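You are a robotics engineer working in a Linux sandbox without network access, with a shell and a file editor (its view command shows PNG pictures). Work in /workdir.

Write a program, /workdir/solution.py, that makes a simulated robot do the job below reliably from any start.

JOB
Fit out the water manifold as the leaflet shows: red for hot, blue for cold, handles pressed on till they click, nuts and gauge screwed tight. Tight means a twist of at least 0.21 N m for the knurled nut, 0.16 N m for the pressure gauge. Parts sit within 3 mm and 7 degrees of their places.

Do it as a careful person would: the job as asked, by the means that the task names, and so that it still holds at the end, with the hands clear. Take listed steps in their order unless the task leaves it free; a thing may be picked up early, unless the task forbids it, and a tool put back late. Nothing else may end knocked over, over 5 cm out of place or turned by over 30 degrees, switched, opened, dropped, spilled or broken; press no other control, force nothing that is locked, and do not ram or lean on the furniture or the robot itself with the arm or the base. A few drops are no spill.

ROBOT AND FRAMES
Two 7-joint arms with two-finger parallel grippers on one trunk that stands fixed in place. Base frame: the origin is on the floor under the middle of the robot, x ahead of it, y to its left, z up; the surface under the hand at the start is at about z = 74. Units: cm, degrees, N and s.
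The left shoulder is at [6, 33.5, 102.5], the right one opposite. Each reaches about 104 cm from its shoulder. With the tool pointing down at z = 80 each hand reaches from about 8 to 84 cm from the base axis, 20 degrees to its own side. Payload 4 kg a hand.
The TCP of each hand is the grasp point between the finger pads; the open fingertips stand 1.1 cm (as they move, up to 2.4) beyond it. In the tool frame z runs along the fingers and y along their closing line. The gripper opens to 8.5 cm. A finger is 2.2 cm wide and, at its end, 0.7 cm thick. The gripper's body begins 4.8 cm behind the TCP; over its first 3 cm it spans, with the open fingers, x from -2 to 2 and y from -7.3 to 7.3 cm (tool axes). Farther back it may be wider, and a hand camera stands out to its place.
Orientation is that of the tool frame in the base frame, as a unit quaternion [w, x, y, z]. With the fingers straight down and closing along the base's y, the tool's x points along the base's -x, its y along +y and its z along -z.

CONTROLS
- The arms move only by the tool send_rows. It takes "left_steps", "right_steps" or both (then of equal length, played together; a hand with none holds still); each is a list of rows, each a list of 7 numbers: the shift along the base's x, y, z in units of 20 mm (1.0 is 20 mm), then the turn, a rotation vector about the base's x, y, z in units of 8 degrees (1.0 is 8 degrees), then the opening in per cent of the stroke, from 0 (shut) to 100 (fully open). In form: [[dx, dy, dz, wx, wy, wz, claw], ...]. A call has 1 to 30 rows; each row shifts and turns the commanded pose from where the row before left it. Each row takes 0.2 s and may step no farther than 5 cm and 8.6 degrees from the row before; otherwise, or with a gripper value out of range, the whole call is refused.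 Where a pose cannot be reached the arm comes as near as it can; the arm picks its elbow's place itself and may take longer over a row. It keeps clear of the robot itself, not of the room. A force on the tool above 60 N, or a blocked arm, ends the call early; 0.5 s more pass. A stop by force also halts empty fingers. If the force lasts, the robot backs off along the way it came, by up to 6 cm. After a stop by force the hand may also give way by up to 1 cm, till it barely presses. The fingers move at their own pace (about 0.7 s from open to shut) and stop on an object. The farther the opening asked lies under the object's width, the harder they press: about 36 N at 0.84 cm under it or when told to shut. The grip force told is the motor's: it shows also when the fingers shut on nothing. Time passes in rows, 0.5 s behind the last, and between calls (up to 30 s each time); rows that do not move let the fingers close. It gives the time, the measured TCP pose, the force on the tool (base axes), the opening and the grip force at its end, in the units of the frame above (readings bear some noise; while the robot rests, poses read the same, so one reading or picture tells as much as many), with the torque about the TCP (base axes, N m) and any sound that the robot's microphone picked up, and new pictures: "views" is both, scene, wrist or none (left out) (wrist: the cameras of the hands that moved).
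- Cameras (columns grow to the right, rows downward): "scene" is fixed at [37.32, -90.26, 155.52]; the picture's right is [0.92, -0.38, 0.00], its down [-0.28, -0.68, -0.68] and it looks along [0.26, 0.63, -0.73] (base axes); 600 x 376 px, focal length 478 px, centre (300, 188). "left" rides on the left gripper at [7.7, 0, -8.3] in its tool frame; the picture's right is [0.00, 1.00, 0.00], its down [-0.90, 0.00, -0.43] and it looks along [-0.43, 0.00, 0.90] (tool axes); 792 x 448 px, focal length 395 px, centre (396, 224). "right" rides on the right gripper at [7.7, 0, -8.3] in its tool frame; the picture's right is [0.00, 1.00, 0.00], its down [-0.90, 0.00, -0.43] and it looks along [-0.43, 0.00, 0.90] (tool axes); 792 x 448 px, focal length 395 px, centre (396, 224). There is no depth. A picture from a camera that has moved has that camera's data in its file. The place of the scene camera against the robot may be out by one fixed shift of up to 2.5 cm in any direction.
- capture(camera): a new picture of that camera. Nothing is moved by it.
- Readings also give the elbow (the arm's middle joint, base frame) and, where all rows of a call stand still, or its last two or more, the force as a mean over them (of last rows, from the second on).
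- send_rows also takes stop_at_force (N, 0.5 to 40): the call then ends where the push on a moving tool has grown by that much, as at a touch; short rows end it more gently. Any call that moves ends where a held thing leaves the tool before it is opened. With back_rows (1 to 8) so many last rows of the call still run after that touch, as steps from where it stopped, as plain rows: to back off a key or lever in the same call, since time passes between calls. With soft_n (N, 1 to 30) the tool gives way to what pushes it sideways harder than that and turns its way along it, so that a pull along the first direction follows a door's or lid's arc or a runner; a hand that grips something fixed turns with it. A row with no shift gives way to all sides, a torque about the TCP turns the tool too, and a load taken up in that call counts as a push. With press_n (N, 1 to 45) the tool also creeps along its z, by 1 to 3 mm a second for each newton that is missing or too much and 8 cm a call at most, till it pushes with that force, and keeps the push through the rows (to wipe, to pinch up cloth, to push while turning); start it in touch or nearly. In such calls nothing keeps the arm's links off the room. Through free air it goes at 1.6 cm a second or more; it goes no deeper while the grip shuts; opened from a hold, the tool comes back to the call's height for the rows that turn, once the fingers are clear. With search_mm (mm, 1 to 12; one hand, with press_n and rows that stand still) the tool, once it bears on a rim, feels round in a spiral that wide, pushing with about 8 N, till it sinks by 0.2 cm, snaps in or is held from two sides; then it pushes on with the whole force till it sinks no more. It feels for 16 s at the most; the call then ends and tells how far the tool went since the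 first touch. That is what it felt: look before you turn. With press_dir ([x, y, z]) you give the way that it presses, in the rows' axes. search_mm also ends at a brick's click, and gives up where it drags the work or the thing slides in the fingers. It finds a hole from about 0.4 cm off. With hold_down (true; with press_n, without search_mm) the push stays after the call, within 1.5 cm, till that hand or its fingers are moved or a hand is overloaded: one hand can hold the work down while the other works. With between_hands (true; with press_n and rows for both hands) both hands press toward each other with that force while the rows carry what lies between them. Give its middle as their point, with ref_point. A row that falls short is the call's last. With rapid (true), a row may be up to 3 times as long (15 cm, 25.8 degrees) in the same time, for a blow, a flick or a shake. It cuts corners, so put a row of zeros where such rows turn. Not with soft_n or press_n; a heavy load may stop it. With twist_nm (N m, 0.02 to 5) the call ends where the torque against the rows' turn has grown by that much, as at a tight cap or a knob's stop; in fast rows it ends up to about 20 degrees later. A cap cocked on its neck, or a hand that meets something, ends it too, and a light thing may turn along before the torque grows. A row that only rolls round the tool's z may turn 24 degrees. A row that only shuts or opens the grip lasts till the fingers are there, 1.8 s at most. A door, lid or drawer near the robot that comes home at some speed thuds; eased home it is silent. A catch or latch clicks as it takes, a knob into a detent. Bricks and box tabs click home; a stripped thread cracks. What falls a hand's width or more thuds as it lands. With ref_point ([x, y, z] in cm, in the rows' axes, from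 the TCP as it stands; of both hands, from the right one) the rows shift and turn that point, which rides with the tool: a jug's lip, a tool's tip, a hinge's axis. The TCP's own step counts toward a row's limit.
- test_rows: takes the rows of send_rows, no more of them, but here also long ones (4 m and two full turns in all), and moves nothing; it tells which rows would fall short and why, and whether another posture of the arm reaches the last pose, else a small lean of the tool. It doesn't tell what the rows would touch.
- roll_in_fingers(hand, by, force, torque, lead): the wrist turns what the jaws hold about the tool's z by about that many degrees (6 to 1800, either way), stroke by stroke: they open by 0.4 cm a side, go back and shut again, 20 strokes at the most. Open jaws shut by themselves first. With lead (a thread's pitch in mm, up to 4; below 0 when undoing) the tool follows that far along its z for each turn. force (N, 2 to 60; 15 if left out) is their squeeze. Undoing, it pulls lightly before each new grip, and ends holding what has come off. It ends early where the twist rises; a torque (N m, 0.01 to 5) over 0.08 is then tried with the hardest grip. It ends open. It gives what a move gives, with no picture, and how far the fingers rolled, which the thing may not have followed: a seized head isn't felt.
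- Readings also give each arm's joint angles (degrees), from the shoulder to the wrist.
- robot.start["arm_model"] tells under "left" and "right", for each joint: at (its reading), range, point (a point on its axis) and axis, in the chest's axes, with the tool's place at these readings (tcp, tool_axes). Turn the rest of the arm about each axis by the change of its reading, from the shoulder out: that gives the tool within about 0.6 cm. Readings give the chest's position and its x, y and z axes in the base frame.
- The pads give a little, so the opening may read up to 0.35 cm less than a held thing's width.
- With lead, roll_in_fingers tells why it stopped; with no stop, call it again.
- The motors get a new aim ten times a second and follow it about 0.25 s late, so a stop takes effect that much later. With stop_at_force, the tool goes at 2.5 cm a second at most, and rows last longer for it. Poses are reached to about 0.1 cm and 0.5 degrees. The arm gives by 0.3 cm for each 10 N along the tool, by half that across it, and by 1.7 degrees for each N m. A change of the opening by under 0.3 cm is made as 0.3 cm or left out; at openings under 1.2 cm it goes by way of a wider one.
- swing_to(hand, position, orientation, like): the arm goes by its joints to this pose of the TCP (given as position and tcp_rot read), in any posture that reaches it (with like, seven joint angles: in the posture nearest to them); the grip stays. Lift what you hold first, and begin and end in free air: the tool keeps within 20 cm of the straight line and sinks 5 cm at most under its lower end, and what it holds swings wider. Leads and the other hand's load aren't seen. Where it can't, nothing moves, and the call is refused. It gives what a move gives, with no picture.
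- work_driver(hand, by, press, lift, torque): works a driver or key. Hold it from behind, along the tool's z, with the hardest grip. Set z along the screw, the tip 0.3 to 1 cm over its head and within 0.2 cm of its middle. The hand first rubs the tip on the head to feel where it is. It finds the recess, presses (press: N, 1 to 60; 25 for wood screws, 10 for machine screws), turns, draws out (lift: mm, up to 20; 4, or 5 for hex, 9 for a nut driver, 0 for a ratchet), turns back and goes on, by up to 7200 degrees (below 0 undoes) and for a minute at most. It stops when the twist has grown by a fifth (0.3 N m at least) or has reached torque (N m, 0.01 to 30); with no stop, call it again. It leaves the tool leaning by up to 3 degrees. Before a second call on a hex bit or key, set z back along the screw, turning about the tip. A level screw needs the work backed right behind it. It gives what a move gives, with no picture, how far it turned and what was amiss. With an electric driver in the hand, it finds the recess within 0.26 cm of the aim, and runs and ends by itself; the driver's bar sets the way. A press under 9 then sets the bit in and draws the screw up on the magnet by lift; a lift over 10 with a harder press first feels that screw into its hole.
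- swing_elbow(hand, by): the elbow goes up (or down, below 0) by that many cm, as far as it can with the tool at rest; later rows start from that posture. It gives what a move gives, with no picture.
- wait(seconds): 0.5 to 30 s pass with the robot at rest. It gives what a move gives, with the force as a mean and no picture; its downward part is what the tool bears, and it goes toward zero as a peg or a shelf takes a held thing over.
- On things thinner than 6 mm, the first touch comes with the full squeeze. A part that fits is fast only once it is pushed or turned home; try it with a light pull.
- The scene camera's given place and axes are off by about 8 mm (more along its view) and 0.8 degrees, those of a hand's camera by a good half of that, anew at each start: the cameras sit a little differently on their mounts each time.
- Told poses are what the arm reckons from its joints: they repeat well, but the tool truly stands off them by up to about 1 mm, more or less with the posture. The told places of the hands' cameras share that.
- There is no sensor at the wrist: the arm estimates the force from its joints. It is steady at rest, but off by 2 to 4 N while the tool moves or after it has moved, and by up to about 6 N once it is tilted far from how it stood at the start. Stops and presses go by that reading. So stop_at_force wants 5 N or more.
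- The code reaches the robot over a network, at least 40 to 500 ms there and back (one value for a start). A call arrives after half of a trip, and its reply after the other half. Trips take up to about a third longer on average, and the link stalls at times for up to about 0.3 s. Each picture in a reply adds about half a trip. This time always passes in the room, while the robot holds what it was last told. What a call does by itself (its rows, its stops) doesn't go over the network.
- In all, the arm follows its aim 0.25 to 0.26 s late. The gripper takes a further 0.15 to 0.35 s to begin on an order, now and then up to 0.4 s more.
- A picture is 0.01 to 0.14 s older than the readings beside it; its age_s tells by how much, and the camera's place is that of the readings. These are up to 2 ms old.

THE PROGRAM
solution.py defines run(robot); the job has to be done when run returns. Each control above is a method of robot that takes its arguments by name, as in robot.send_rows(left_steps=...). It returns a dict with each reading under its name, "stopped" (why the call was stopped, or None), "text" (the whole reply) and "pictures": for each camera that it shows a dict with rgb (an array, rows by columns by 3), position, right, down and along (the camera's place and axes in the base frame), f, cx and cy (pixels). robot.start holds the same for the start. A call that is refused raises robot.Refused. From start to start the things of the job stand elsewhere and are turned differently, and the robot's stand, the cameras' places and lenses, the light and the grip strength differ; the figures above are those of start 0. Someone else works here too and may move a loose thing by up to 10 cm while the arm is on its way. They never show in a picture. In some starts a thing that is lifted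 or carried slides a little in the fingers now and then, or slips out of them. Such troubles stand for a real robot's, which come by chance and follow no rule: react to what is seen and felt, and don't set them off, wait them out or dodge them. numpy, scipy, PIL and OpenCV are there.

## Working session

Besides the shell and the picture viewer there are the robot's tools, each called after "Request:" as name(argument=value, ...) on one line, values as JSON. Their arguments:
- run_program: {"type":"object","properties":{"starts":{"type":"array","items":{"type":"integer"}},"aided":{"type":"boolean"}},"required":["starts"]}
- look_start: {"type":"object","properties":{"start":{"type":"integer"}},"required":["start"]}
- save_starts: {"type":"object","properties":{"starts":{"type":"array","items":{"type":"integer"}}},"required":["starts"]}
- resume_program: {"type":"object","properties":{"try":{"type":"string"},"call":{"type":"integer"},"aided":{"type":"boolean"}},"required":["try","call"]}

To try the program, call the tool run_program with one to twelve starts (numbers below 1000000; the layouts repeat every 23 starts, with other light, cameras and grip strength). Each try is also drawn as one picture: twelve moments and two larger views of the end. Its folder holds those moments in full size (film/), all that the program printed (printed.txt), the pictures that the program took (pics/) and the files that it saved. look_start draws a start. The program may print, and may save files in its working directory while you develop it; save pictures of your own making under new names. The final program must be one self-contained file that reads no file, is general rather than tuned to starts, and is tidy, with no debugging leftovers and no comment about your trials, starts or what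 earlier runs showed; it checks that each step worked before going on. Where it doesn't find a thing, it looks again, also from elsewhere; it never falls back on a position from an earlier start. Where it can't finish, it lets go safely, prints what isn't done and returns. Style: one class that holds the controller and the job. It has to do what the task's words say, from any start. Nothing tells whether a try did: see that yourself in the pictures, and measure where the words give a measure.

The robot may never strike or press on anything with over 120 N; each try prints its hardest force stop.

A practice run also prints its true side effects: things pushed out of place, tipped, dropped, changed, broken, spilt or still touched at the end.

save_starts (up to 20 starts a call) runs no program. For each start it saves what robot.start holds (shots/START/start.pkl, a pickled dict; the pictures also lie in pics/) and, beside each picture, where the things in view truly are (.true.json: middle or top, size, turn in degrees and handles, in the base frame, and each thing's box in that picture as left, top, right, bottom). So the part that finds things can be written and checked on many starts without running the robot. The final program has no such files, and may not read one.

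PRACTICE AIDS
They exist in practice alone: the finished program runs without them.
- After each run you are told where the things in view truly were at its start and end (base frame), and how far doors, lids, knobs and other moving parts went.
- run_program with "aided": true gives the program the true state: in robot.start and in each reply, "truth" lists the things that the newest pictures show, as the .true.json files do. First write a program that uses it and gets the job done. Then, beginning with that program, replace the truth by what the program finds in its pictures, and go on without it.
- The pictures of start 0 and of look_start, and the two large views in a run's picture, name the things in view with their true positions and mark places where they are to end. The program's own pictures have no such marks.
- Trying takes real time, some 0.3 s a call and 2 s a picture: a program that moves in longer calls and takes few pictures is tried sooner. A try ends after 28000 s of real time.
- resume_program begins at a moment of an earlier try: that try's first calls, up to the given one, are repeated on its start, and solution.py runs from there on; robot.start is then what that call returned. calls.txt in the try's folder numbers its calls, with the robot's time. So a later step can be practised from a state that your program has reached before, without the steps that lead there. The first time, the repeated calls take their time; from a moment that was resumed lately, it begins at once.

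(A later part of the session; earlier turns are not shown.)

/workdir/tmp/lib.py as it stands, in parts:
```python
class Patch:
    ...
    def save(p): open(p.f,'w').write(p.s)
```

View /tmp/s400.png

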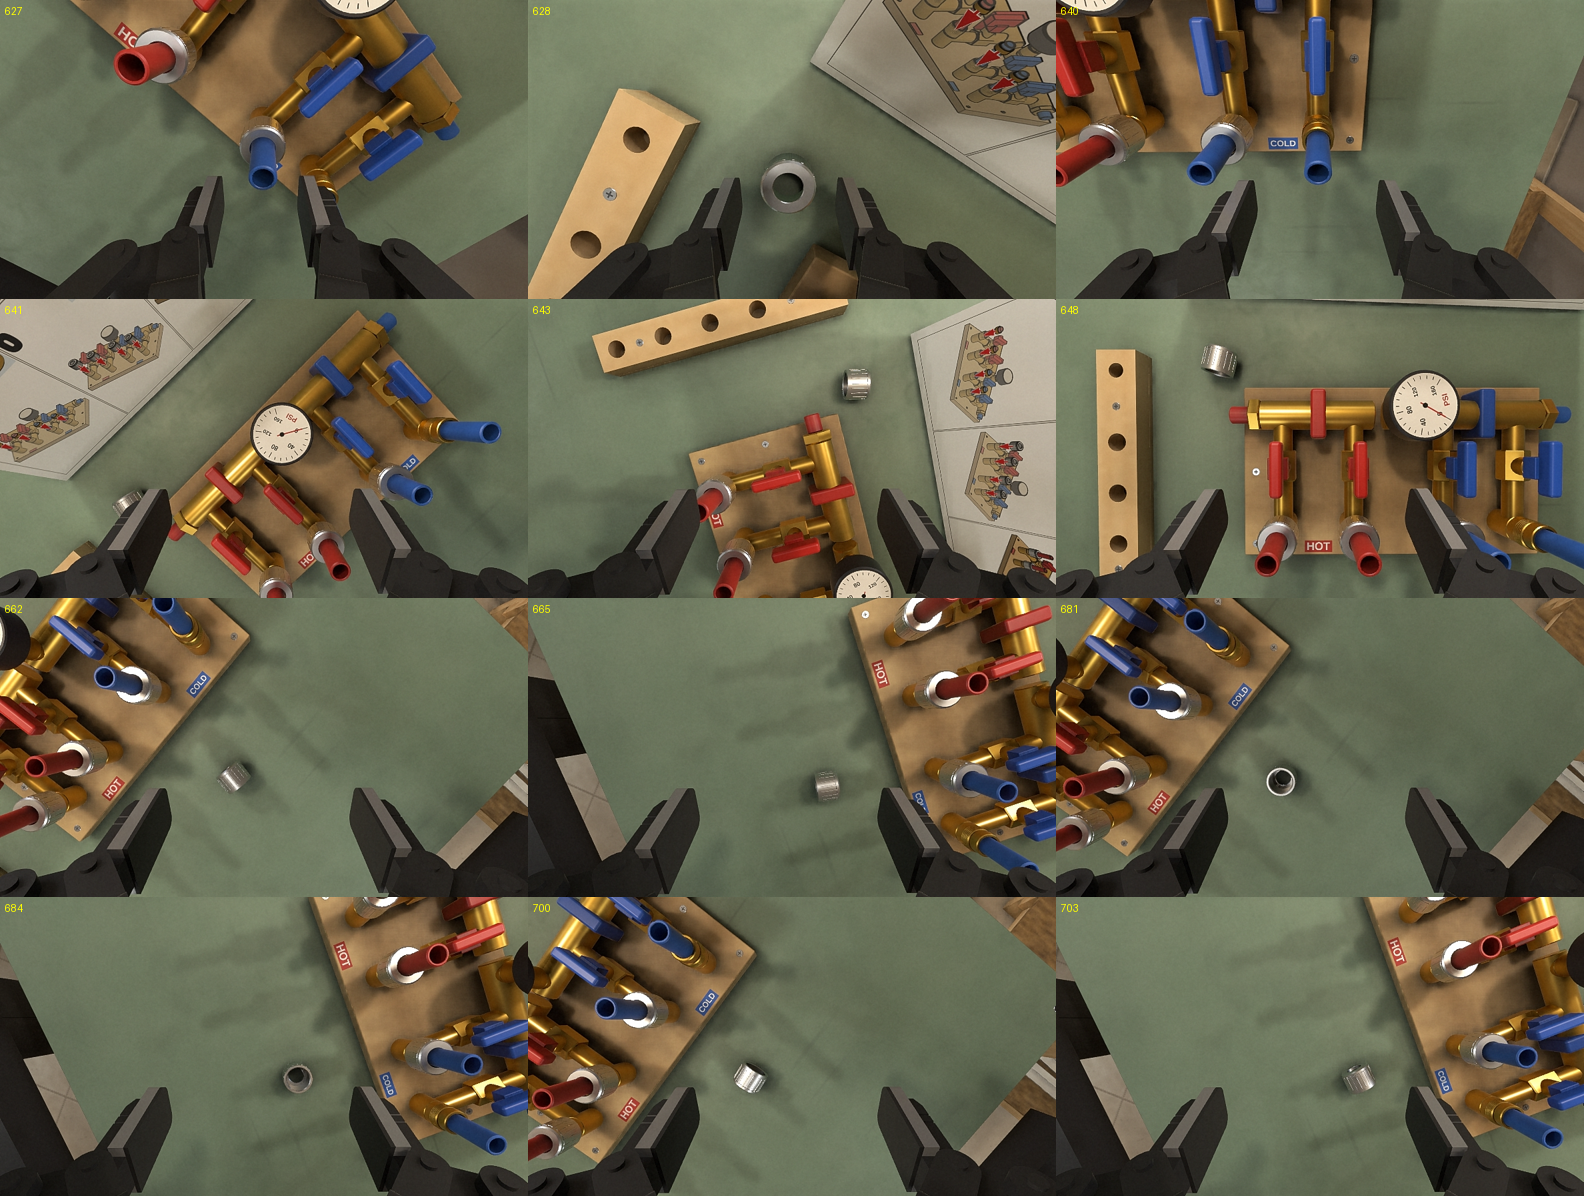

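Request:
run_program(starts=[412,413,414,415,416,417,418,419,420,421,422,423], aided=false)

```text
start 412: the program ran to its end; ended at 1983 s after 806 calls; force stops 0; side effects: none; picture: runs/037_start412/film.png
truly, at the start (base frame, cm): red pipe middle [50.5, 13.7, 78.1], turned -90.0 degrees; ferrule middle [46.1, -21.9, 74.5], turned 102.0 degrees; red pipe middle [60.5, 13.7, 78.1], turned -90.0 degrees; ferrule middle [59.5, -34.7, 74.5], turned -147.0 degrees; blue pipe middle [65.5, 13.7, 78.1], turned -90.0 degrees; ferrule middle [50.5, -39.0, 74.5], turned 5.0 degrees; blue pipe middle [55.5, 13.7, 78.1], turned -90.0 degrees; ferrule middle [75.8, -26.6, 74.5], turned -110.0 degrees; knurled nut middle [46.7, -3.1, 75.2], turned 33.0 degrees; red valve handle middle [30.3, -25.5, 74.8], turned 122.0 degrees; knurled nut middle [46.7, 4.0, 75.2], turned -179.0 degrees; red valve handle middle [66.2, -39.2, 74.8], turned -39.0 degrees; knurled nut middle [75.3, -2.3, 75.2], turned -149.0 degrees; blue valve handle middle [39.5, -32.7, 74.8], turned 93.0 degrees; knurled nut middle [74.6, -11.1, 75.2], turned 58.0 degrees; blue valve handle middle [56.6, -40.8, 74.8], turned -78.0 degrees
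truly, at the end (base frame, cm): red pipe middle [57.5, -2.7, 82.2], turned -151.0 degrees; ferrule middle [57.5, -9.2, 81.0], turned 87.0 degrees; red pipe middle [57.5, -9.3, 82.2], turned -105.0 degrees; ferrule middle [57.5, -24.2, 81.0], turned 162.0 degrees; blue pipe middle [57.5, -24.3, 82.2], turned 55.0 degrees; blue pipe middle [57.5, -17.7, 82.2], turned -88.0 degrees; ferrule middle [57.6, -17.7, 81.0], turned -157.0 degrees; knurled nut middle [57.5, -9.3, 80.7], turned -1.0 degrees; red valve handle middle [63.3, -2.7, 81.3], turned -90.0 degrees; knurled nut middle [57.5, -2.7, 80.7], turned -152.0 degrees; red valve handle middle [63.3, -9.3, 81.3], turned -90.0 degrees; knurled nut middle [57.5, -24.3, 80.7], turned -51.0 degrees; blue valve handle middle [63.3, -24.3, 81.3], turned -90.0 degrees; knurled nut middle [57.5, -17.7, 80.7], turned 104.0 degrees; blue valve handle middle [63.3, -17.7, 81.3], turned -90.0 degrees; pressure gauge middle [68.0, -13.5, 81.7], turned 7.0 degrees

start 413: the program ran to its end; ended at 1520 s after 612 calls; force stops 0; side effects: none; picture: runs/037_start413/film.png
truly, at the start (base frame, cm): red pipe middle [50.5, 8.7, 78.1], turned -90.0 degrees; ferrule middle [75.6, -16.0, 74.5], turned -74.0 degrees; red pipe middle [60.5, 8.7, 78.1], turned -90.0 degrees; ferrule middle [76.5, -22.7, 74.5], turned -38.0 degrees; blue pipe middle [65.5, 8.7, 78.1], turned -90.0 degrees; ferrule middle [51.9, -41.0, 74.5], turned 107.0 degrees; blue pipe middle [55.5, 8.7, 78.1], turned -90.0 degrees; ferrule middle [45.4, -23.8, 74.5], turned -170.0 degrees; knurled nut middle [42.5, -9.7, 75.2], turned 144.0 degrees; red valve handle middle [88.2, -43.7, 74.8], turned 101.0 degrees; knurled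 nut middle [78.7, 13.2, 75.2], turned 78.0 degrees; red valve handle middle [61.8, -43.7, 74.8], turned -104.0 degrees; knurled nut middle [33.1, -3.4, 75.2], turned -68.0 degrees; blue valve handle middle [47.1, -32.4, 74.8], turned -164.0 degrees; knurled nut middle [39.5, -18.7, 75.2], turned -89.0 degrees; blue valve handle middle [57.9, -49.8, 74.8], turned 22.0 degrees
truly, at the end (base frame, cm): red pipe middle [57.5, -7.7, 82.2], turned -136.0 degrees; ferrule middle [57.5, -29.3, 81.0], turned -120.0 degrees; red pipe middle [57.5, -14.3, 82.2], turned -92.0 degrees; ferrule middle [57.5, -22.7, 81.0], turned -54.0 degrees; blue pipe middle [57.5, -29.2, 82.2], turned -120.0 degrees; blue pipe middle [57.5, -22.7, 82.2], turned -91.0 degrees; ferrule middle [57.6, -14.3, 81.0], turned -169.0 degrees; knurled nut middle [57.5, -7.7, 80.7], turned 165.0 degrees; red valve handle middle [63.3, -14.3, 81.3], turned -90.0 degrees; knurled nut middle [57.5, -29.3, 80.7], turned 93.0 degrees; red valve handle middle [63.3, -7.7, 81.3], turned -90.0 degrees; knurled nut middle [57.5, -14.3, 80.7], turned -84.0 degrees; blue valve handle middle [63.3, -29.3, 81.3], turned -90.0 degrees; knurled nut middle [57.5, -22.7, 80.7], turned -89.0 degrees; blue valve handle middle [63.3, -22.7, 81.3], turned -90.0 degrees; pressure gauge middle [68.0, -18.5, 81.7], turned -4.0 degrees

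start 414: the program ran to its end; ended at 1348 s after 588 calls; force stops 0; side effects: none; picture: runs/037_start414/film.png
truly, at the start (base frame, cm): red pipe middle [55.5, -1.3, 78.1], turned -90.0 degrees; ferrule middle [63.3, -49.9, 74.5], turned -122.0 degrees; red pipe middle [65.5, -1.3, 78.1], turned -90.0 degrees; ferrule middle [82.1, -47.2, 74.5], turned 101.0 degrees; blue pipe middle [70.5, -1.3, 78.1], turned -90.0 degrees; ferrule middle [81.9, -37.5, 74.5], turned 114.0 degrees; blue pipe middle [60.5, -1.3, 78.1], turned -90.0 degrees; ferrule middle [56.4, -49.6, 74.5], turned -40.0 degrees; knurled nut middle [45.0, -0.1, 75.2], turned -54.0 degrees; red valve handle middle [50.7, -46.9, 74.8], turned 122.0 degrees; knurled nut middle [80.4, -10.1, 75.2], turned -111.0 degrees; red valve handle middle [77.5, -33.8, 74.8], turned -3.0 degrees; knurled nut middle [54.6, -21.7, 75.2], turned -166.0 degrees; blue valve handle middle [89.1, -57.0, 74.8], turned -50.0 degrees; knurled nut middle [55.8, -9.2, 75.2], turned -121.0 degrees; blue valve handle middle [49.6, -53.8, 74.8], turned 83.0 degrees
truly, at the end (base frame, cm): red pipe middle [62.5, -17.7, 82.2], turned -137.0 degrees; red pipe middle [62.5, -24.3, 82.2], turned -89.0 degrees; ferrule middle [62.6, -39.3, 81.0], turned 99.0 degrees; blue pipe middle [62.5, -39.3, 82.2], turned -85.0 degrees; ferrule middle [62.6, -32.7, 81.0], turned 114.0 degrees; blue pipe middle [62.5, -32.7, 82.2], turned -90.0 degrees; knurled nut middle [62.5, -24.3, 80.7], turned -71.0 degrees; red valve handle middle [68.3, -17.7, 81.3], turned -90.0 degrees; knurled nut middle [62.5, -39.3, 80.7], turned -115.0 degrees; red valve handle middle [68.3, -24.3, 81.3], turned 90.0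 degrees; knurled nut middle [62.5, -32.7, 80.7], turned 117.0 degrees; blue valve handle middle [68.3, -39.3, 81.3], turned 90.0 degrees; knurled nut middle [62.5, -17.7, 80.7], turned -100.0 degrees; blue valve handle middle [68.3, -32.7, 81.3], turned -90.0 degrees; pressure gauge middle [73.0, -28.5, 81.7], turned 134.0 degrees; manifold leaflet middle [95.3, -27.1, 87.3], turned -89.0 degrees

start 415: the program ran to its end; ended at 1618 s after 647 calls; force stops 0; side effects: none; picture: runs/037_start415/film.png
truly, at the start (base frame, cm): red pipe middle [50.5, 3.7, 78.1], turned -90.0 degrees; ferrule middle [42.1, -41.6, 74.5], turned 13.0 degrees; red pipe middle [60.5, 3.7, 78.1], turned -90.0 degrees; ferrule middle [52.5, -44.0, 74.5], turned -36.0 degrees; blue pipe middle [65.5, 3.7, 78.1], turned -90.0 degrees; ferrule middle [66.3, -44.4, 74.5], turned 70.0 degrees; blue pipe middle [55.5, 3.7, 78.1], turned -90.0 degrees; ferrule middle [50.2, -19.8, 74.5], turned 45.0 degrees; knurled nut middle [56.6, 10.9, 75.2], turned -39.0 degrees; red valve handle middle [87.9, -49.5, 74.8], turned -86.0 degrees; knurled nut middle [50.4, -38.1, 75.2], turned 159.0 degrees; red valve handle middle [72.7, -48.3, 74.8], turned -72.0 degrees; knurled nut middle [73.8, -34.2, 75.2], turned 103.0 degrees; blue valve handle middle [42.3, -53.8, 74.8], turned 10.0 degrees; knurled nut middle [73.2, -23.9, 75.2], turned 160.0 degrees; blue valve handle middle [56.4, -48.3, 74.8], turned 89.0 degrees
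truly, at the end (base frame, cm): red pipe middle [57.5, -19.3, 82.2], turned -89.0 degrees; ferrule middle [57.6, -27.7, 81.0], turned 15.0 degrees; red pipe middle [57.5, -12.7, 82.2], turned -120.0 degrees; ferrule middle [57.5, -12.7, 81.0], turned -36.0 degrees; blue pipe middle [57.5, -34.3, 82.2], turned -89.0 degrees; ferrule middle [57.5, -19.3, 81.0], turned 41.0 degrees; blue pipe middle [57.6, -27.7, 82.2], turned -89.0 degrees; ferrule middle [57.5, -34.3, 81.0], turned 76.0 degrees; knurled nut middle [57.5, -27.7, 80.7], turned -100.0 degrees; red valve handle middle [63.3, -19.3, 81.3], turned -90.0 degrees; knurled nut middle [57.5, -19.3, 80.7], turned -156.0 degrees; red valve handle middle [63.3, -12.7, 81.3], turned 90.0 degrees; knurled nut middle [57.5, -34.3, 80.7], turned 72.0 degrees; blue valve handle middle [63.3, -27.7, 81.3], turned -90.0 degrees; knurled nut middle [57.5, -12.7, 80.7], turned -174.0 degrees; blue valve handle middle [63.3, -34.3, 81.3], turned -90.0 degrees

start 416: the program ran to its end; ended at 1382 s after 585 calls; force stops 0; side effects: none; picture: runs/037_start416/film.png
truly, at the start (base frame, cm): red pipe middle [50.5, 3.7, 78.1], turned -90.0 degrees; ferrule middle [43.6, -28.6, 74.5], turned 35.0 degrees; red pipe middle [60.5, 3.7, 78.1], turned -90.0 degrees; ferrule middle [50.0, -35.1, 74.5], turned -120.0 degrees; blue pipe middle [65.5, 3.7, 78.1], turned -90.0 degrees; ferrule middle [74.2, -40.4, 74.5], turned -62.0 degrees; blue pipe middle [55.5, 3.7, 78.1], turned -90.0 degrees; ferrule middle [53.2, -50.8, 74.5], turned 75.0 degrees; knurled nut middle [45.2, -15.2, 75.2], turned -77.0 degrees; red valve handle middle [49.3, -41.3, 74.8], turned 48.0 degrees; knurled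 nut middle [57.7, 10.4, 75.2], turned 97.0 degrees; red valve handle middle [37.0, -42.0, 74.8], turned -163.0 degrees; knurled nut middle [73.4, -34.1, 75.2], turned 68.0 degrees; blue valve handle middle [62.2, -47.8, 74.8], turned -75.0 degrees; knurled nut middle [67.4, 10.3, 75.2], turned 16.0 degrees; blue valve handle middle [70.5, -47.8, 74.8], turned 133.0 degrees
truly, at the end (base frame, cm): red pipe middle [57.5, -12.7, 82.2], turned -135.0 degrees; ferrule middle [57.6, -34.3, 81.0], turned 35.0 degrees; red pipe middle [57.5, -19.3, 82.2], turned -89.0 degrees; ferrule middle [57.6, -27.7, 81.0], turned -84.0 degrees; blue pipe middle [57.5, -34.3, 82.2], turned -89.0 degrees; ferrule middle [57.5, -19.2, 81.0], turned -48.0 degrees; blue pipe middle [57.5, -27.7, 82.2], turned -92.0 degrees; knurled nut middle [57.5, -12.7, 80.7], turned -48.0 degrees; red valve handle middle [63.3, -12.7, 81.3], turned -90.0 degrees; knurled nut middle [57.5, -19.3, 80.7], turned 82.0 degrees; red valve handle middle [63.3, -19.3, 81.3], turned 90.0 degrees; knurled nut middle [57.5, -27.7, 80.7], turned 94.0 degrees; blue valve handle middle [63.3, -27.7, 81.3], turned -90.0 degrees; knurled nut middle [57.5, -34.3, 80.7], turned -1.0 degrees; blue valve handle middle [63.3, -34.3, 81.3], turned -90.0 degrees; pressure gauge middle [68.0, -23.5, 81.7], turned 75.0 degrees

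start 417: the program ran to its end; ended at 1431 s after 608 calls; force stops 0; side effects: none; picture: runs/037_start417/film.png
truly, at the start (base frame, cm): red pipe middle [55.5, 8.7, 78.1], turned -90.0 degrees; ferrule middle [54.0, -38.2, 74.5], turned 64.0 degrees; red pipe middle [65.5, 8.7, 78.1], turned -90.0 degrees; ferrule middle [48.5, -40.8, 74.5], turned -61.0 degrees; blue pipe middle [70.5, 8.7, 78.1], turned -90.0 degrees; ferrule middle [54.1, -14.8, 74.5], turned -130.0 degrees; blue pipe middle [60.5, 8.7, 78.1], turned -90.0 degrees; ferrule middle [60.1, -39.5, 74.5], turned 151.0 degrees; knurled nut middle [49.0, -8.9, 75.2], turned 155.0 degrees; red valve handle middle [35.1, -41.1, 74.8], turned -101.0 degrees; knurled nut middle [79.9, -23.5, 75.2], turned -77.0 degrees; red valve handle middle [78.9, -40.1, 74.8], turned -82.0 degrees; knurled nut middle [80.4, 0.4, 75.2], turned 16.0 degrees; blue valve handle middle [67.8, -38.2, 74.8], turned 160.0 degrees; knurled nut middle [47.5, 6.9, 75.2], turned -29.0 degrees; blue valve handle middle [65.3, -45.3, 74.8], turned -72.0 degrees
truly, at the end (base frame, cm): red pipe middle [62.5, -7.7, 82.2], turned -136.0 degrees; ferrule middle [62.6, -7.7, 81.0], turned 63.0 degrees; red pipe middle [62.5, -14.3, 82.2], turned -120.0 degrees; blue pipe middle [62.5, -29.3, 82.2], turned -119.0 degrees; ferrule middle [62.6, -29.3, 81.0], turned 140.0 degrees; blue pipe middle [62.6, -22.7, 82.2], turned -90.0 degrees; ferrule middle [62.5, -14.3, 81.0], turned 151.0 degrees; knurled nut middle [62.5, -7.7, 80.7], turned 179.0 degrees; red valve handle middle [68.3, -7.7, 81.3], turned 90.0 degrees; knurled nut middle [62.5, -22.7, 80.7], turned -109.0 degrees; red valve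 handle middle [68.3, -14.3, 81.3], turned 90.0 degrees; knurled nut middle [62.5, -29.3, 80.7], turned 13.0 degrees; blue valve handle middle [68.3, -29.3, 81.3], turned -90.0 degrees; knurled nut middle [62.5, -14.3, 80.7], turned -31.0 degrees; blue valve handle middle [68.3, -22.7, 81.3], turned -90.0 degrees; pressure gauge middle [73.0, -18.5, 81.7], turned 7.0 degrees

start 418: the program ran to its end; ended at 1581 s after 618 calls; force stops 0; side effects: none; picture: runs/037_start418/film.png
truly, at the start (base frame, cm): red pipe middle [50.5, 3.7, 78.1], turned -90.0 degrees; ferrule middle [54.2, -42.8, 74.5], turned 14.0 degrees; red pipe middle [60.5, 3.7, 78.1], turned -90.0 degrees; ferrule middle [66.5, -48.7, 74.5], turned -165.0 degrees; blue pipe middle [65.5, 3.7, 78.1], turned -90.0 degrees; ferrule middle [47.1, -22.2, 74.5], turned 3.0 degrees; blue pipe middle [55.5, 3.7, 78.1], turned -90.0 degrees; ferrule middle [48.1, -36.6, 74.5], turned -66.0 degrees; knurled nut middle [42.4, -16.7, 75.2], turned -22.0 degrees; red valve handle middle [60.8, -42.7, 74.8], turned 102.0 degrees; knurled nut middle [74.8, -3.8, 75.2], turned -38.0 degrees; red valve handle middle [74.3, -40.7, 74.8], turned -63.0 degrees; knurled nut middle [61.7, 10.1, 75.2], turned 172.0 degrees; blue valve handle middle [79.2, -52.1, 74.8], turned 90.0 degrees; knurled nut middle [46.9, -27.1, 75.2], turned 159.0 degrees; blue valve handle middle [40.2, -40.5, 74.8], turned -135.0 degrees
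truly, at the end (base frame, cm): red pipe middle [57.5, -12.7, 82.2], turned -135.0 degrees; red pipe middle [57.6, -19.3, 82.2], turned -88.0 degrees; blue pipe middle [57.5, -34.3, 82.2], turned -86.0 degrees; ferrule middle [57.5, -27.7, 81.0], turned -43.0 degrees; blue pipe middle [57.5, -27.7, 82.2], turned -90.0 degrees; ferrule middle [57.6, -34.3, 81.0], turned -37.0 degrees; knurled nut middle [57.5, -19.3, 80.7], turned -25.0 degrees; red valve handle middle [63.3, -19.3, 81.3], turned -90.0 degrees; knurled nut middle [57.5, -34.3, 80.7], turned -55.0 degrees; red valve handle middle [63.3, -12.7, 81.3], turned 90.0 degrees; knurled nut middle [57.5, -27.7, 80.7], turned 141.0 degrees; blue valve handle middle [63.3, -34.3, 81.3], turned -90.0 degrees; knurled nut middle [57.5, -12.7, 80.7], turned 157.0 degrees; blue valve handle middle [63.3, -27.7, 81.3], turned 90.0 degrees; pressure gauge middle [68.0, -23.5, 81.7], turned -107.0 degrees; leg socket middle [50.5, 65.8, 75.8], turned -90.0 degrees

start 419: the program ran to its end; ended at 1348 s after 585 calls; force stops 0; side effects: none; picture: runs/037_start419/film.png
truly, at the start (base frame, cm): red pipe middle [55.5, 3.7, 78.1], turned -90.0 degrees; ferrule middle [59.1, -42.1, 74.5], turned 62.0 degrees; red pipe middle [65.5, 3.7, 78.1], turned -90.0 degrees; ferrule middle [43.5, -26.2, 74.5], turned 167.0 degrees; blue pipe middle [70.5, 3.7, 78.1], turned -90.0 degrees; ferrule middle [53.0, -12.9, 74.5], turned 21.0 degrees; blue pipe middle [60.5, 3.7, 78.1], turned -90.0 degrees; ferrule middle [72.0, -45.9, 74.5], turned -116.0 degrees; red valve handle middle [49.7, -46.3, 74.8], turned -19.0 degrees; knurled nut middle [76.3, 11.1, 75.2], turned 115.0 degrees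; red valve handle middle [47.9, -34.0, 74.8], turned -153.0 degrees; knurled nut middle [54.2, -27.7, 75.2], turned -89.0 degrees; blue valve handle middle [67.6, -51.9, 74.8], turned -149.0 degrees; knurled nut middle [81.2, -16.9, 75.2], turned 98.0 degrees; blue valve handle middle [79.1, -41.4, 74.8], turned -166.0 degrees; pressure gauge middle [67.6, 9.1, 76.3], turned 88.0 degrees
truly, at the end (base frame, cm): red pipe middle [62.5, -12.7, 82.2], turned -135.0 degrees; red pipe middle [62.5, -19.3, 82.2], turned -89.0 degrees; blue pipe middle [62.5, -34.3, 82.2], turned -105.0 degrees; blue pipe middle [62.5, -27.7, 82.2], turned -90.0 degrees; knurled nut middle [62.5, -12.7, 80.7], turned 89.0 degrees; red valve handle middle [68.3, -12.7, 81.3], turned -90.0 degrees; knurled nut middle [62.5, -34.3, 80.7], turned 117.0 degrees; red valve handle middle [68.3, -19.3, 81.3], turned 90.0 degrees; knurled nut middle [62.5, -19.3, 80.7], turned -105.0 degrees; blue valve handle middle [68.3, -27.7, 81.3], turned -90.0 degrees; knurled nut middle [62.5, -27.7, 80.7], turned 66.0 degrees; blue valve handle middle [68.3, -34.3, 81.3], turned -90.0 degrees; pressure gauge middle [73.0, -23.5, 81.7], turned 16.0 degrees; manifold leaflet middle [94.6, -23.0, 87.3], turned -89.0 degrees; leg socket middle [55.5, 65.8, 75.8], turned -90.0 degrees; leg socket middle [55.5, 74.6, 75.8], turned -90.0 degrees

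start 420: the program ran to its end; ended at 1317 s after 568 calls; force stops 0; side effects: none; picture: runs/037_start420/film.png
truly, at the start (base frame, cm): red pipe middle [55.5, 8.7, 78.1], turned -90.0 degrees; ferrule middle [58.6, -38.3, 74.5], turned -8.0 degrees; red pipe middle [65.5, 8.7, 78.1], turned -90.0 degrees; ferrule middle [89.9, -44.3, 74.5], turned -47.0 degrees; blue pipe middle [70.5, 8.7, 78.1], turned -90.0 degrees; blue pipe middle [60.5, 8.7, 78.1], turned -90.0 degrees; ferrule middle [55.8, -18.5, 74.5], turned -164.0 degrees; knurled nut middle [54.2, -26.5, 75.2], turned -71.0 degrees; red valve handle middle [42.4, -28.4, 74.8], turned -87.0 degrees; knurled nut middle [49.6, -15.9, 75.2], turned 5.0 degrees; red valve handle middle [74.2, -38.8, 74.8], turned -162.0 degrees; knurled nut middle [67.7, 3.9, 75.2], turned -32.0 degrees; blue valve handle middle [65.3, -39.1, 74.8], turned -172.0 degrees; knurled nut middle [49.3, 8.9, 75.2], turned 169.0 degrees; blue valve handle middle [77.5, -49.3, 74.8], turned 32.0 degrees; pressure gauge middle [75.8, 14.1, 76.3], turned 32.0 degrees
truly, at the end (base frame, cm): red pipe middle [62.5, -7.7, 82.2], turned -135.0 degrees; red pipe middle [62.5, -14.3, 82.2], turned -120.0 degrees; blue pipe middle [62.5, -29.3, 82.2], turned -120.0 degrees; blue pipe middle [62.5, -22.7, 82.2], turned -89.0 degrees; knurled nut middle [62.5, -22.7, 80.7], turned -103.0 degrees; red valve handle middle [68.3, -7.7, 81.3], turned 89.0 degrees; knurled nut middle [62.5, -14.3, 80.7], turned -12.0 degrees; red valve handle middle [68.3, -14.3, 81.3], turned 90.0 degrees; knurled nut middle [62.5, -29.3, 80.7], turned -87.0 degrees; blue valve handle middle [68.3, -22.7, 81.3], turned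 -91.0 degrees; knurled nut middle [62.5, -7.7, 80.7], turned 145.0 degrees; blue valve handle middle [68.3, -29.3, 81.3], turned -90.0 degrees; pressure gauge middle [73.0, -18.5, 81.7], turned -41.0 degrees; manifold leaflet middle [94.6, -18.5, 87.3], turned -90.0 degrees; leg socket middle [55.5, 70.8, 75.8], turned -90.0 degrees; locking pin middle [54.5, 33.4, 76.7], turned -90.0 degrees

start 421: the program ran to its end; ended at 1501 s after 635 calls; force stops 0; side effects: none; picture: runs/037_start421/film.png
truly, at the start (base frame, cm): red pipe middle [50.5, 13.7, 78.1], turned -90.0 degrees; ferrule middle [49.6, -5.0, 74.5], turned -173.0 degrees; red pipe middle [60.5, 13.7, 78.1], turned -90.0 degrees; ferrule middle [49.1, -23.7, 74.5], turned 64.0 degrees; blue pipe middle [65.5, 13.7, 78.1], turned -90.0 degrees; ferrule middle [65.0, -44.0, 74.5], turned 144.0 degrees; blue pipe middle [55.5, 13.7, 78.1], turned -90.0 degrees; ferrule middle [44.1, -28.0, 74.5], turned -42.0 degrees; knurled nut middle [40.0, -7.0, 75.2], turned 56.0 degrees; red valve handle middle [52.7, -29.5, 74.8], turned 62.0 degrees; knurled nut middle [83.5, 14.6, 75.2], turned 31.0 degrees; red valve handle middle [61.7, -34.4, 74.8], turned -23.0 degrees; knurled nut middle [44.9, 6.3, 75.2], turned 102.0 degrees; blue valve handle middle [73.0, -40.4, 74.8], turned -9.0 degrees; knurled nut middle [66.7, 8.2, 75.2], turned 13.0 degrees; blue valve handle middle [75.7, -23.8, 74.8], turned -135.0 degrees
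truly, at the end (base frame, cm): red pipe middle [57.5, -2.7, 82.2], turned -86.0 degrees; ferrule middle [57.6, -9.3, 81.0], turned 126.0 degrees; red pipe middle [57.5, -9.3, 82.2], turned -106.0 degrees; ferrule middle [57.6, -17.7, 81.0], turned 109.0 degrees; blue pipe middle [57.5, -24.3, 82.2], turned -116.0 degrees; blue pipe middle [57.6, -17.7, 82.2], turned -91.0 degrees; ferrule middle [57.6, -24.3, 81.0], turned -43.0 degrees; knurled nut middle [57.5, -2.7, 80.7], turned 89.0 degrees; red valve handle middle [63.3, -9.3, 81.3], turned -90.0 degrees; knurled nut middle [57.5, -24.3, 80.7], turned 50.0 degrees; red valve handle middle [63.3, -2.7, 81.3], turned -90.0 degrees; knurled nut middle [57.5, -9.3, 80.7], turned 87.0 degrees; blue valve handle middle [63.3, -24.3, 81.3], turned -90.0 degrees; knurled nut middle [57.5, -17.7, 80.7], turned -79.0 degrees; blue valve handle middle [63.3, -17.7, 81.3], turned -90.0 degrees; pressure gauge middle [68.0, -13.5, 81.7], turned 147.0 degrees

start 422: the program ran to its end; ended at 1413 s after 600 calls; force stops 0; side effects: none; picture: runs/037_start422/film.png
truly, at the start (base frame, cm): red pipe middle [60.5, -1.3, 78.1], turned -90.0 degrees; ferrule middle [74.3, -52.4, 74.5], turned -3.0 degrees; red pipe middle [70.5, -1.3, 78.1], turned -90.0 degrees; ferrule middle [55.4, -48.7, 74.5], turned -49.0 degrees; blue pipe middle [75.5, -1.3, 78.1], turned -90.0 degrees; ferrule middle [81.8, -46.3, 74.5], turned 95.0 degrees; blue pipe middle [65.5, -1.3, 78.1], turned -90.0 degrees; ferrule middle [68.3, -60.9, 74.5], turned 134.0 degrees; knurled nut middle [58.3, -11.0, 75.2], turned -62.0 degrees; red valve handle middle [42.1, -51.1, 74.8], turned -73.0 degrees; knurled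 nut middle [66.6, -8.4, 75.2], turned 70.0 degrees; red valve handle middle [65.8, -48.4, 74.8], turned -167.0 degrees; knurled nut middle [53.0, 1.8, 75.2], turned 35.0 degrees; blue valve handle middle [61.8, -41.9, 74.8], turned -127.0 degrees; knurled nut middle [57.0, -16.8, 75.2], turned 114.0 degrees; blue valve handle middle [56.0, -27.5, 74.8], turned 107.0 degrees
truly, at the end (base frame, cm): red pipe middle [67.5, -17.7, 82.2], turned -134.0 degrees; red pipe middle [67.5, -24.3, 82.2], turned -89.0 degrees; blue pipe middle [67.5, -39.3, 82.2], turned -108.0 degrees; ferrule middle [67.5, -39.3, 81.0], turned 125.0 degrees; blue pipe middle [67.5, -32.7, 82.2], turned -92.0 degrees; knurled nut middle [67.5, -32.7, 80.7], turned -140.0 degrees; red valve handle middle [73.3, -17.7, 81.3], turned 90.0 degrees; knurled nut middle [67.5, -17.7, 80.7], turned 99.0 degrees; red valve handle middle [73.3, -24.3, 81.3], turned 90.0 degrees; knurled nut middle [67.5, -24.3, 80.7], turned 18.0 degrees; blue valve handle middle [73.3, -39.3, 81.3], turned 91.0 degrees; knurled nut middle [67.5, -39.3, 80.7], turned 126.0 degrees; blue valve handle middle [73.3, -32.7, 81.3], turned -90.0 degrees; pressure gauge middle [78.0, -28.5, 81.7], turned 10.0 degrees; manifold leaflet middle [100.3, -32.3, 87.3], turned -91.0 degrees; leg socket middle [60.5, 60.8, 75.8], turned -90.0 degrees

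start 423: the program ran to its end; ended at 1485 s after 623 calls; force stops 0; side effects: none; picture: runs/037_start423/film.png
truly, at the start (base frame, cm): red pipe middle [55.5, 3.7, 78.1], turned -90.0 degrees; ferrule middle [61.5, -50.2, 74.5], turned 43.0 degrees; red pipe middle [65.5, 3.7, 78.1], turned -90.0 degrees; ferrule middle [46.0, -35.9, 74.5], turned 7.0 degrees; blue pipe middle [70.5, 3.7, 78.1], turned -90.0 degrees; ferrule middle [79.9, -13.3, 74.5], turned -170.0 degrees; blue pipe middle [60.5, 3.7, 78.1], turned -90.0 degrees; ferrule middle [52.6, -24.7, 74.5], turned 156.0 degrees; knurled nut middle [41.2, -7.8, 75.2], turned 55.0 degrees; red valve handle middle [56.2, -17.4, 74.8], turned 64.0 degrees; knurled nut middle [49.3, 3.2, 75.2], turned -23.0 degrees; red valve handle middle [63.8, -44.6, 74.8], turned -19.0 degrees; knurled nut middle [67.9, 10.7, 75.2], turned -118.0 degrees; blue valve handle middle [80.5, -29.8, 74.8], turned -38.0 degrees; knurled nut middle [79.1, -4.7, 75.2], turned 99.0 degrees; blue valve handle middle [50.3, -33.3, 74.8], turned 168.0 degrees
truly, at the end (base frame, cm): red pipe middle [62.5, -12.7, 82.2], turned -134.0 degrees; red pipe middle [62.5, -19.3, 82.2], turned -90.0 degrees; blue pipe middle [62.5, -34.3, 82.2], turned -109.0 degrees; blue pipe middle [62.5, -27.7, 82.2], turned -89.0 degrees; ferrule middle [62.6, -19.3, 81.0], turned -160.0 degrees; knurled nut middle [62.5, -12.7, 80.7], turned 87.0 degrees; red valve handle middle [68.3, -19.3, 81.3], turned -90.0 degrees; knurled nut middle [62.5, -19.3, 80.7], turned 20.0 degrees; red valve handle middle [68.3, -12.7, 81.3], turned -90.0 degrees; knurled nut middle [62.5, -27.7, 80.7], turned 169.0 degrees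; blue valve handle middle [68.3, -34.3, 81.3], turned -90.0 degrees; knurled nut middle [62.5, -34.3, 80.7], turned 88.0 degrees; blue valve handle middle [68.3, -27.7, 81.3], turned -90.0 degrees; pressure gauge middle [73.0, -23.5, 81.7], turned 15.0 degrees; manifold leaflet middle [94.8, -23.6, 87.3], turned -92.0 degrees
```

```bash
cd /workdir; for d in runs/037_start*; do echo "$d: printed=$(wc -c < $d/printed.txt) $(awk '{print $4}' $d/calls.txt | sort | uniq -c | tr '\n' ' ') pics=$(ls $d/pics/*_right.png | wc -l)"; done; python3 - <<'E'
from PIL import Image, ImageDraw
import glob
ds=sorted(glob.glob('runs/037_start*'))
W,H=520,294
sheet=Image.new('RGB',(W*3,H*4))
for i,d in enumerate(ds):
    im=Image.open(d+'/film.png').convert('RGB').crop((640,619,1280,981)).resize((W,H))
    ImageDraw.Draw(im).text((5,5),d[-3:],fill=(255,255,255))
    sheet.paste(im,((i%3)*W,(i//3)*H))
sheet.save('/tmp/ends037.png')
E
ls runs/037_start412/pics | grep right.png | sed 's/_right.png//' | tr '\n' ' '; echo; ls runs/037_start419/pics | grep right.png | sed 's/_right.png//' | tr '\n' ' '; echo; ls runs/037_start420/pics | grep right.png | sed 's/_right.png//' | tr '\n' ' '
```

```text
runs/037_start412: printed=0       6 roll_in_fingers     757 send_rows      40 swing_elbow       3 swing_to  pics=106
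runs/037_start413: printed=0      10 roll_in_fingers     588 send_rows      12 swing_elbow       2 swing_to  pics=56
runs/037_start414: printed=0       6 roll_in_fingers     569 send_rows      11 swing_elbow       2 swing_to  pics=56
runs/037_start415: printed=0       9 roll_in_fingers     624 send_rows      12 swing_elbow       2 swing_to  pics=59
runs/037_start416: printed=0       7 roll_in_fingers     567 send_rows       9 swing_elbow       2 swing_to  pics=54
runs/037_start417: printed=0       7 roll_in_fingers     587 send_rows      12 swing_elbow       2 swing_to  pics=58
runs/037_start418: printed=0       9 roll_in_fingers     595 send_rows      12 swing_elbow       2 swing_to  pics=58
runs/037_start419: printed=0       5 roll_in_fingers     568 send_rows      10 swing_elbow       2 swing_to  pics=53
runs/037_start420: printed=0       6 roll_in_fingers     549 send_rows      11 swing_elbow       2 swing_to  pics=52
runs/037_start421: printed=0      10 roll_in_fingers     608 send_rows      15 swing_elbow       2 swing_to  pics=65
runs/037_start422: printed=0       5 roll_in_fingers     578 send_rows      15 swing_elbow       2 swing_to  pics=53
runs/037_start423: printed=0       7 roll_in_fingers     603 send_rows      11 swing_elbow       2 swing_to  pics=55
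000 005 006 007 009 010 011 013 014 015 017 018 020 023 024 026 029 050 069 072 089 108 126 128 146 164 165 180 198 199 214 216 217 219 232 296 298 311 313 329 330 345 346 360 361 363 365 366 368 380 381 396 397 411 412 425 426 485 486 547 548 614 615 626 627 628 629 631 633 634 635 636 648 650 652 654 685 687 688 690 702 704 705 709 712 713 714 716 750 752 753 754 774 776 777 778 790 791 792 793 795 806 808 809 811 869 
000 004 005 006 008 009 010 012 013 014 016 017 019 022 042 062 063 080 098 116 117 138 156 157 173 192 211 212 279 280 293 294 306 307 323 324 340 341 353 354 370 371 385 386 400 401 464 465 524 525 580 581 642 
000 004 005 006 008 009 010 012 013 014 016 017 019 022 043 066 067 084 104 106 125 144 145 159 177 197 198 258 259 270 271 287 288 304 305 320 321 336 337 350 351 365 366 382 383 443 445 502 503 562 563 625 
```

View /tmp/ends037.png

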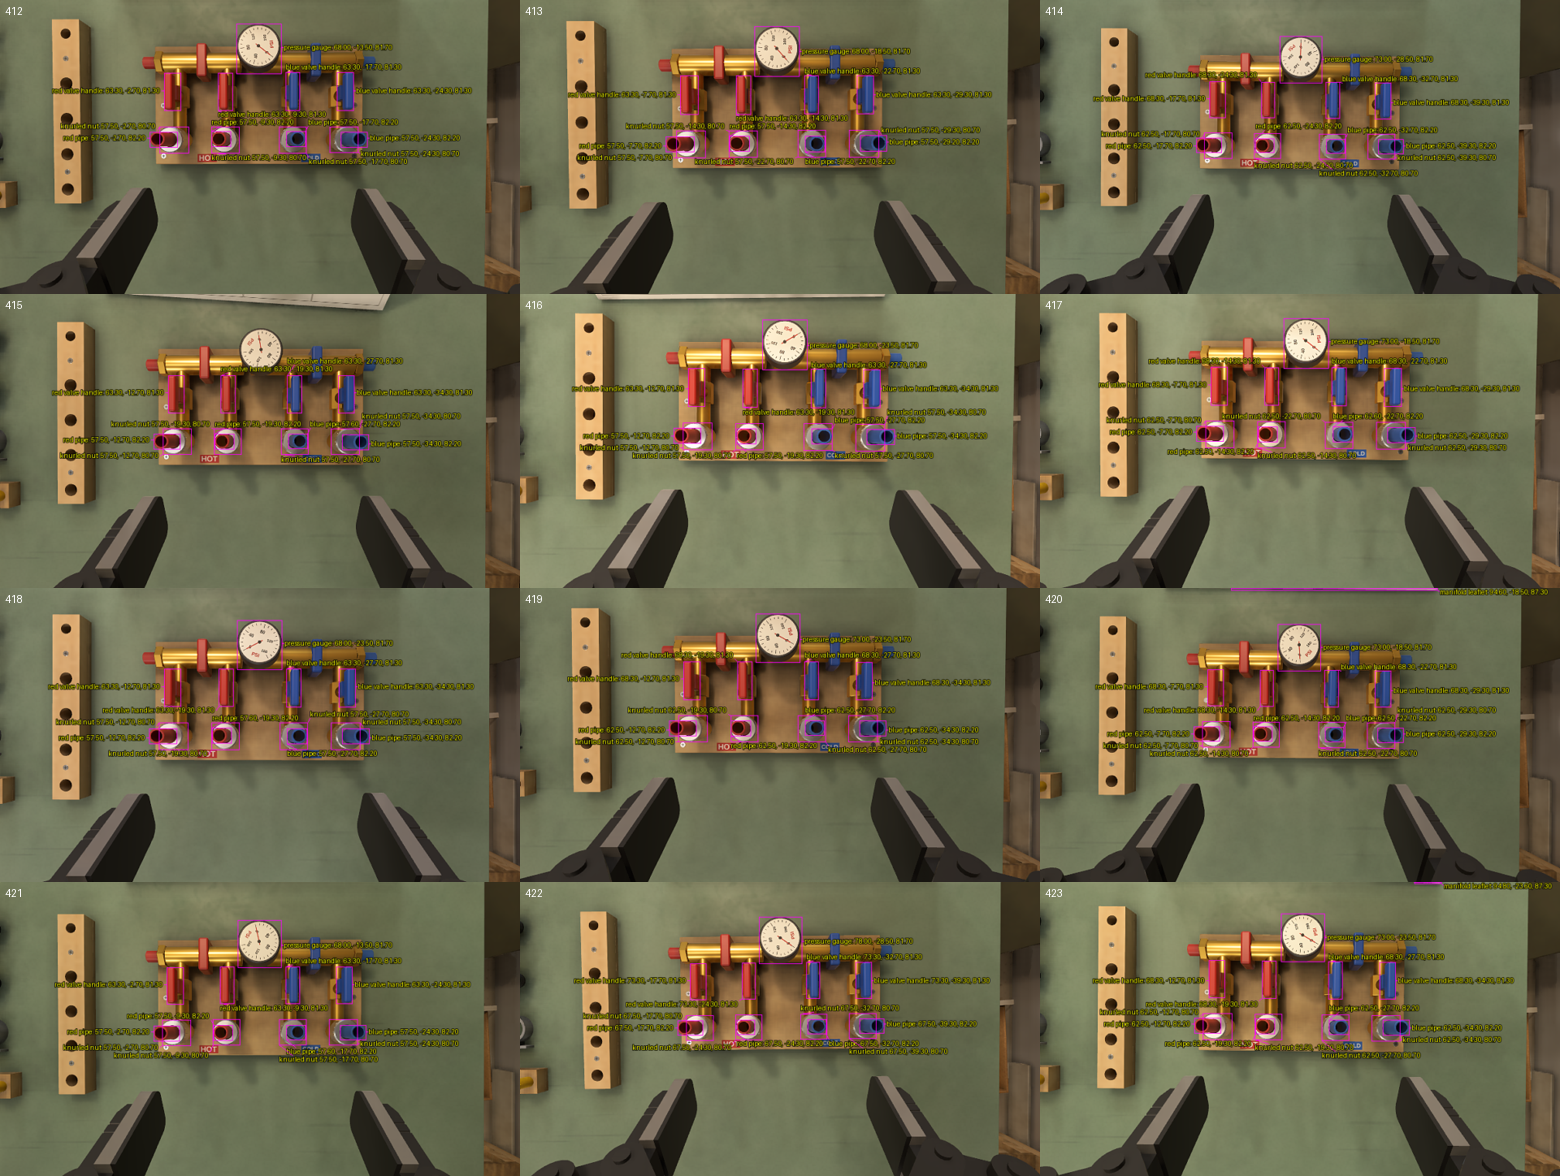

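```bash
cd /workdir; python3 - <<'E'
from PIL import Image, ImageDraw
def sheet(items,out,cols=4,W=396,H=224):
    rows=(len(items)+cols-1)//cols
    s=Image.new('RGB',(W*cols,H*rows))
    for i,(d,n) in enumerate(items):
        im=Image.open(f'runs/{d}/pics/{n:03d}_right.png').convert('RGB').resize((W,H))
        ImageDraw.Draw(im).text((5,5),f'{d[-3:]}:{n}',fill=(255,255,0))
        s.paste(im,((i%cols)*W,(i//cols)*H))
    s.save(out)
sheet([('037_start419',n) for n in (353,370,385,400)]+[('037_start420',n) for n in (336,350,365,382)],'/tmp/ferr.png')
sheet([('037_start412',n) for n in (50,69,72,198,199,214,217,232,360,361,363,366,615,626,629,633,648,685,702,712,750,774,790,806)],'/tmp/s412.png')
E
ls runs/037_start421/pics | grep right.png | sed 's/_right.png//' | tr '\n' ' '
```

```text
000 005 006 007 009 010 011 013 014 015 017 018 020 023 024 026 029 047 066 087 088 102 118 137 138 139 141 143 145 159 177 193 194 206 208 209 212 229 246 247 310 311 325 326 339 340 353 355 370 371 387 388 401 402 413 415 429 430 494 496 559 560 618 619 693 
```

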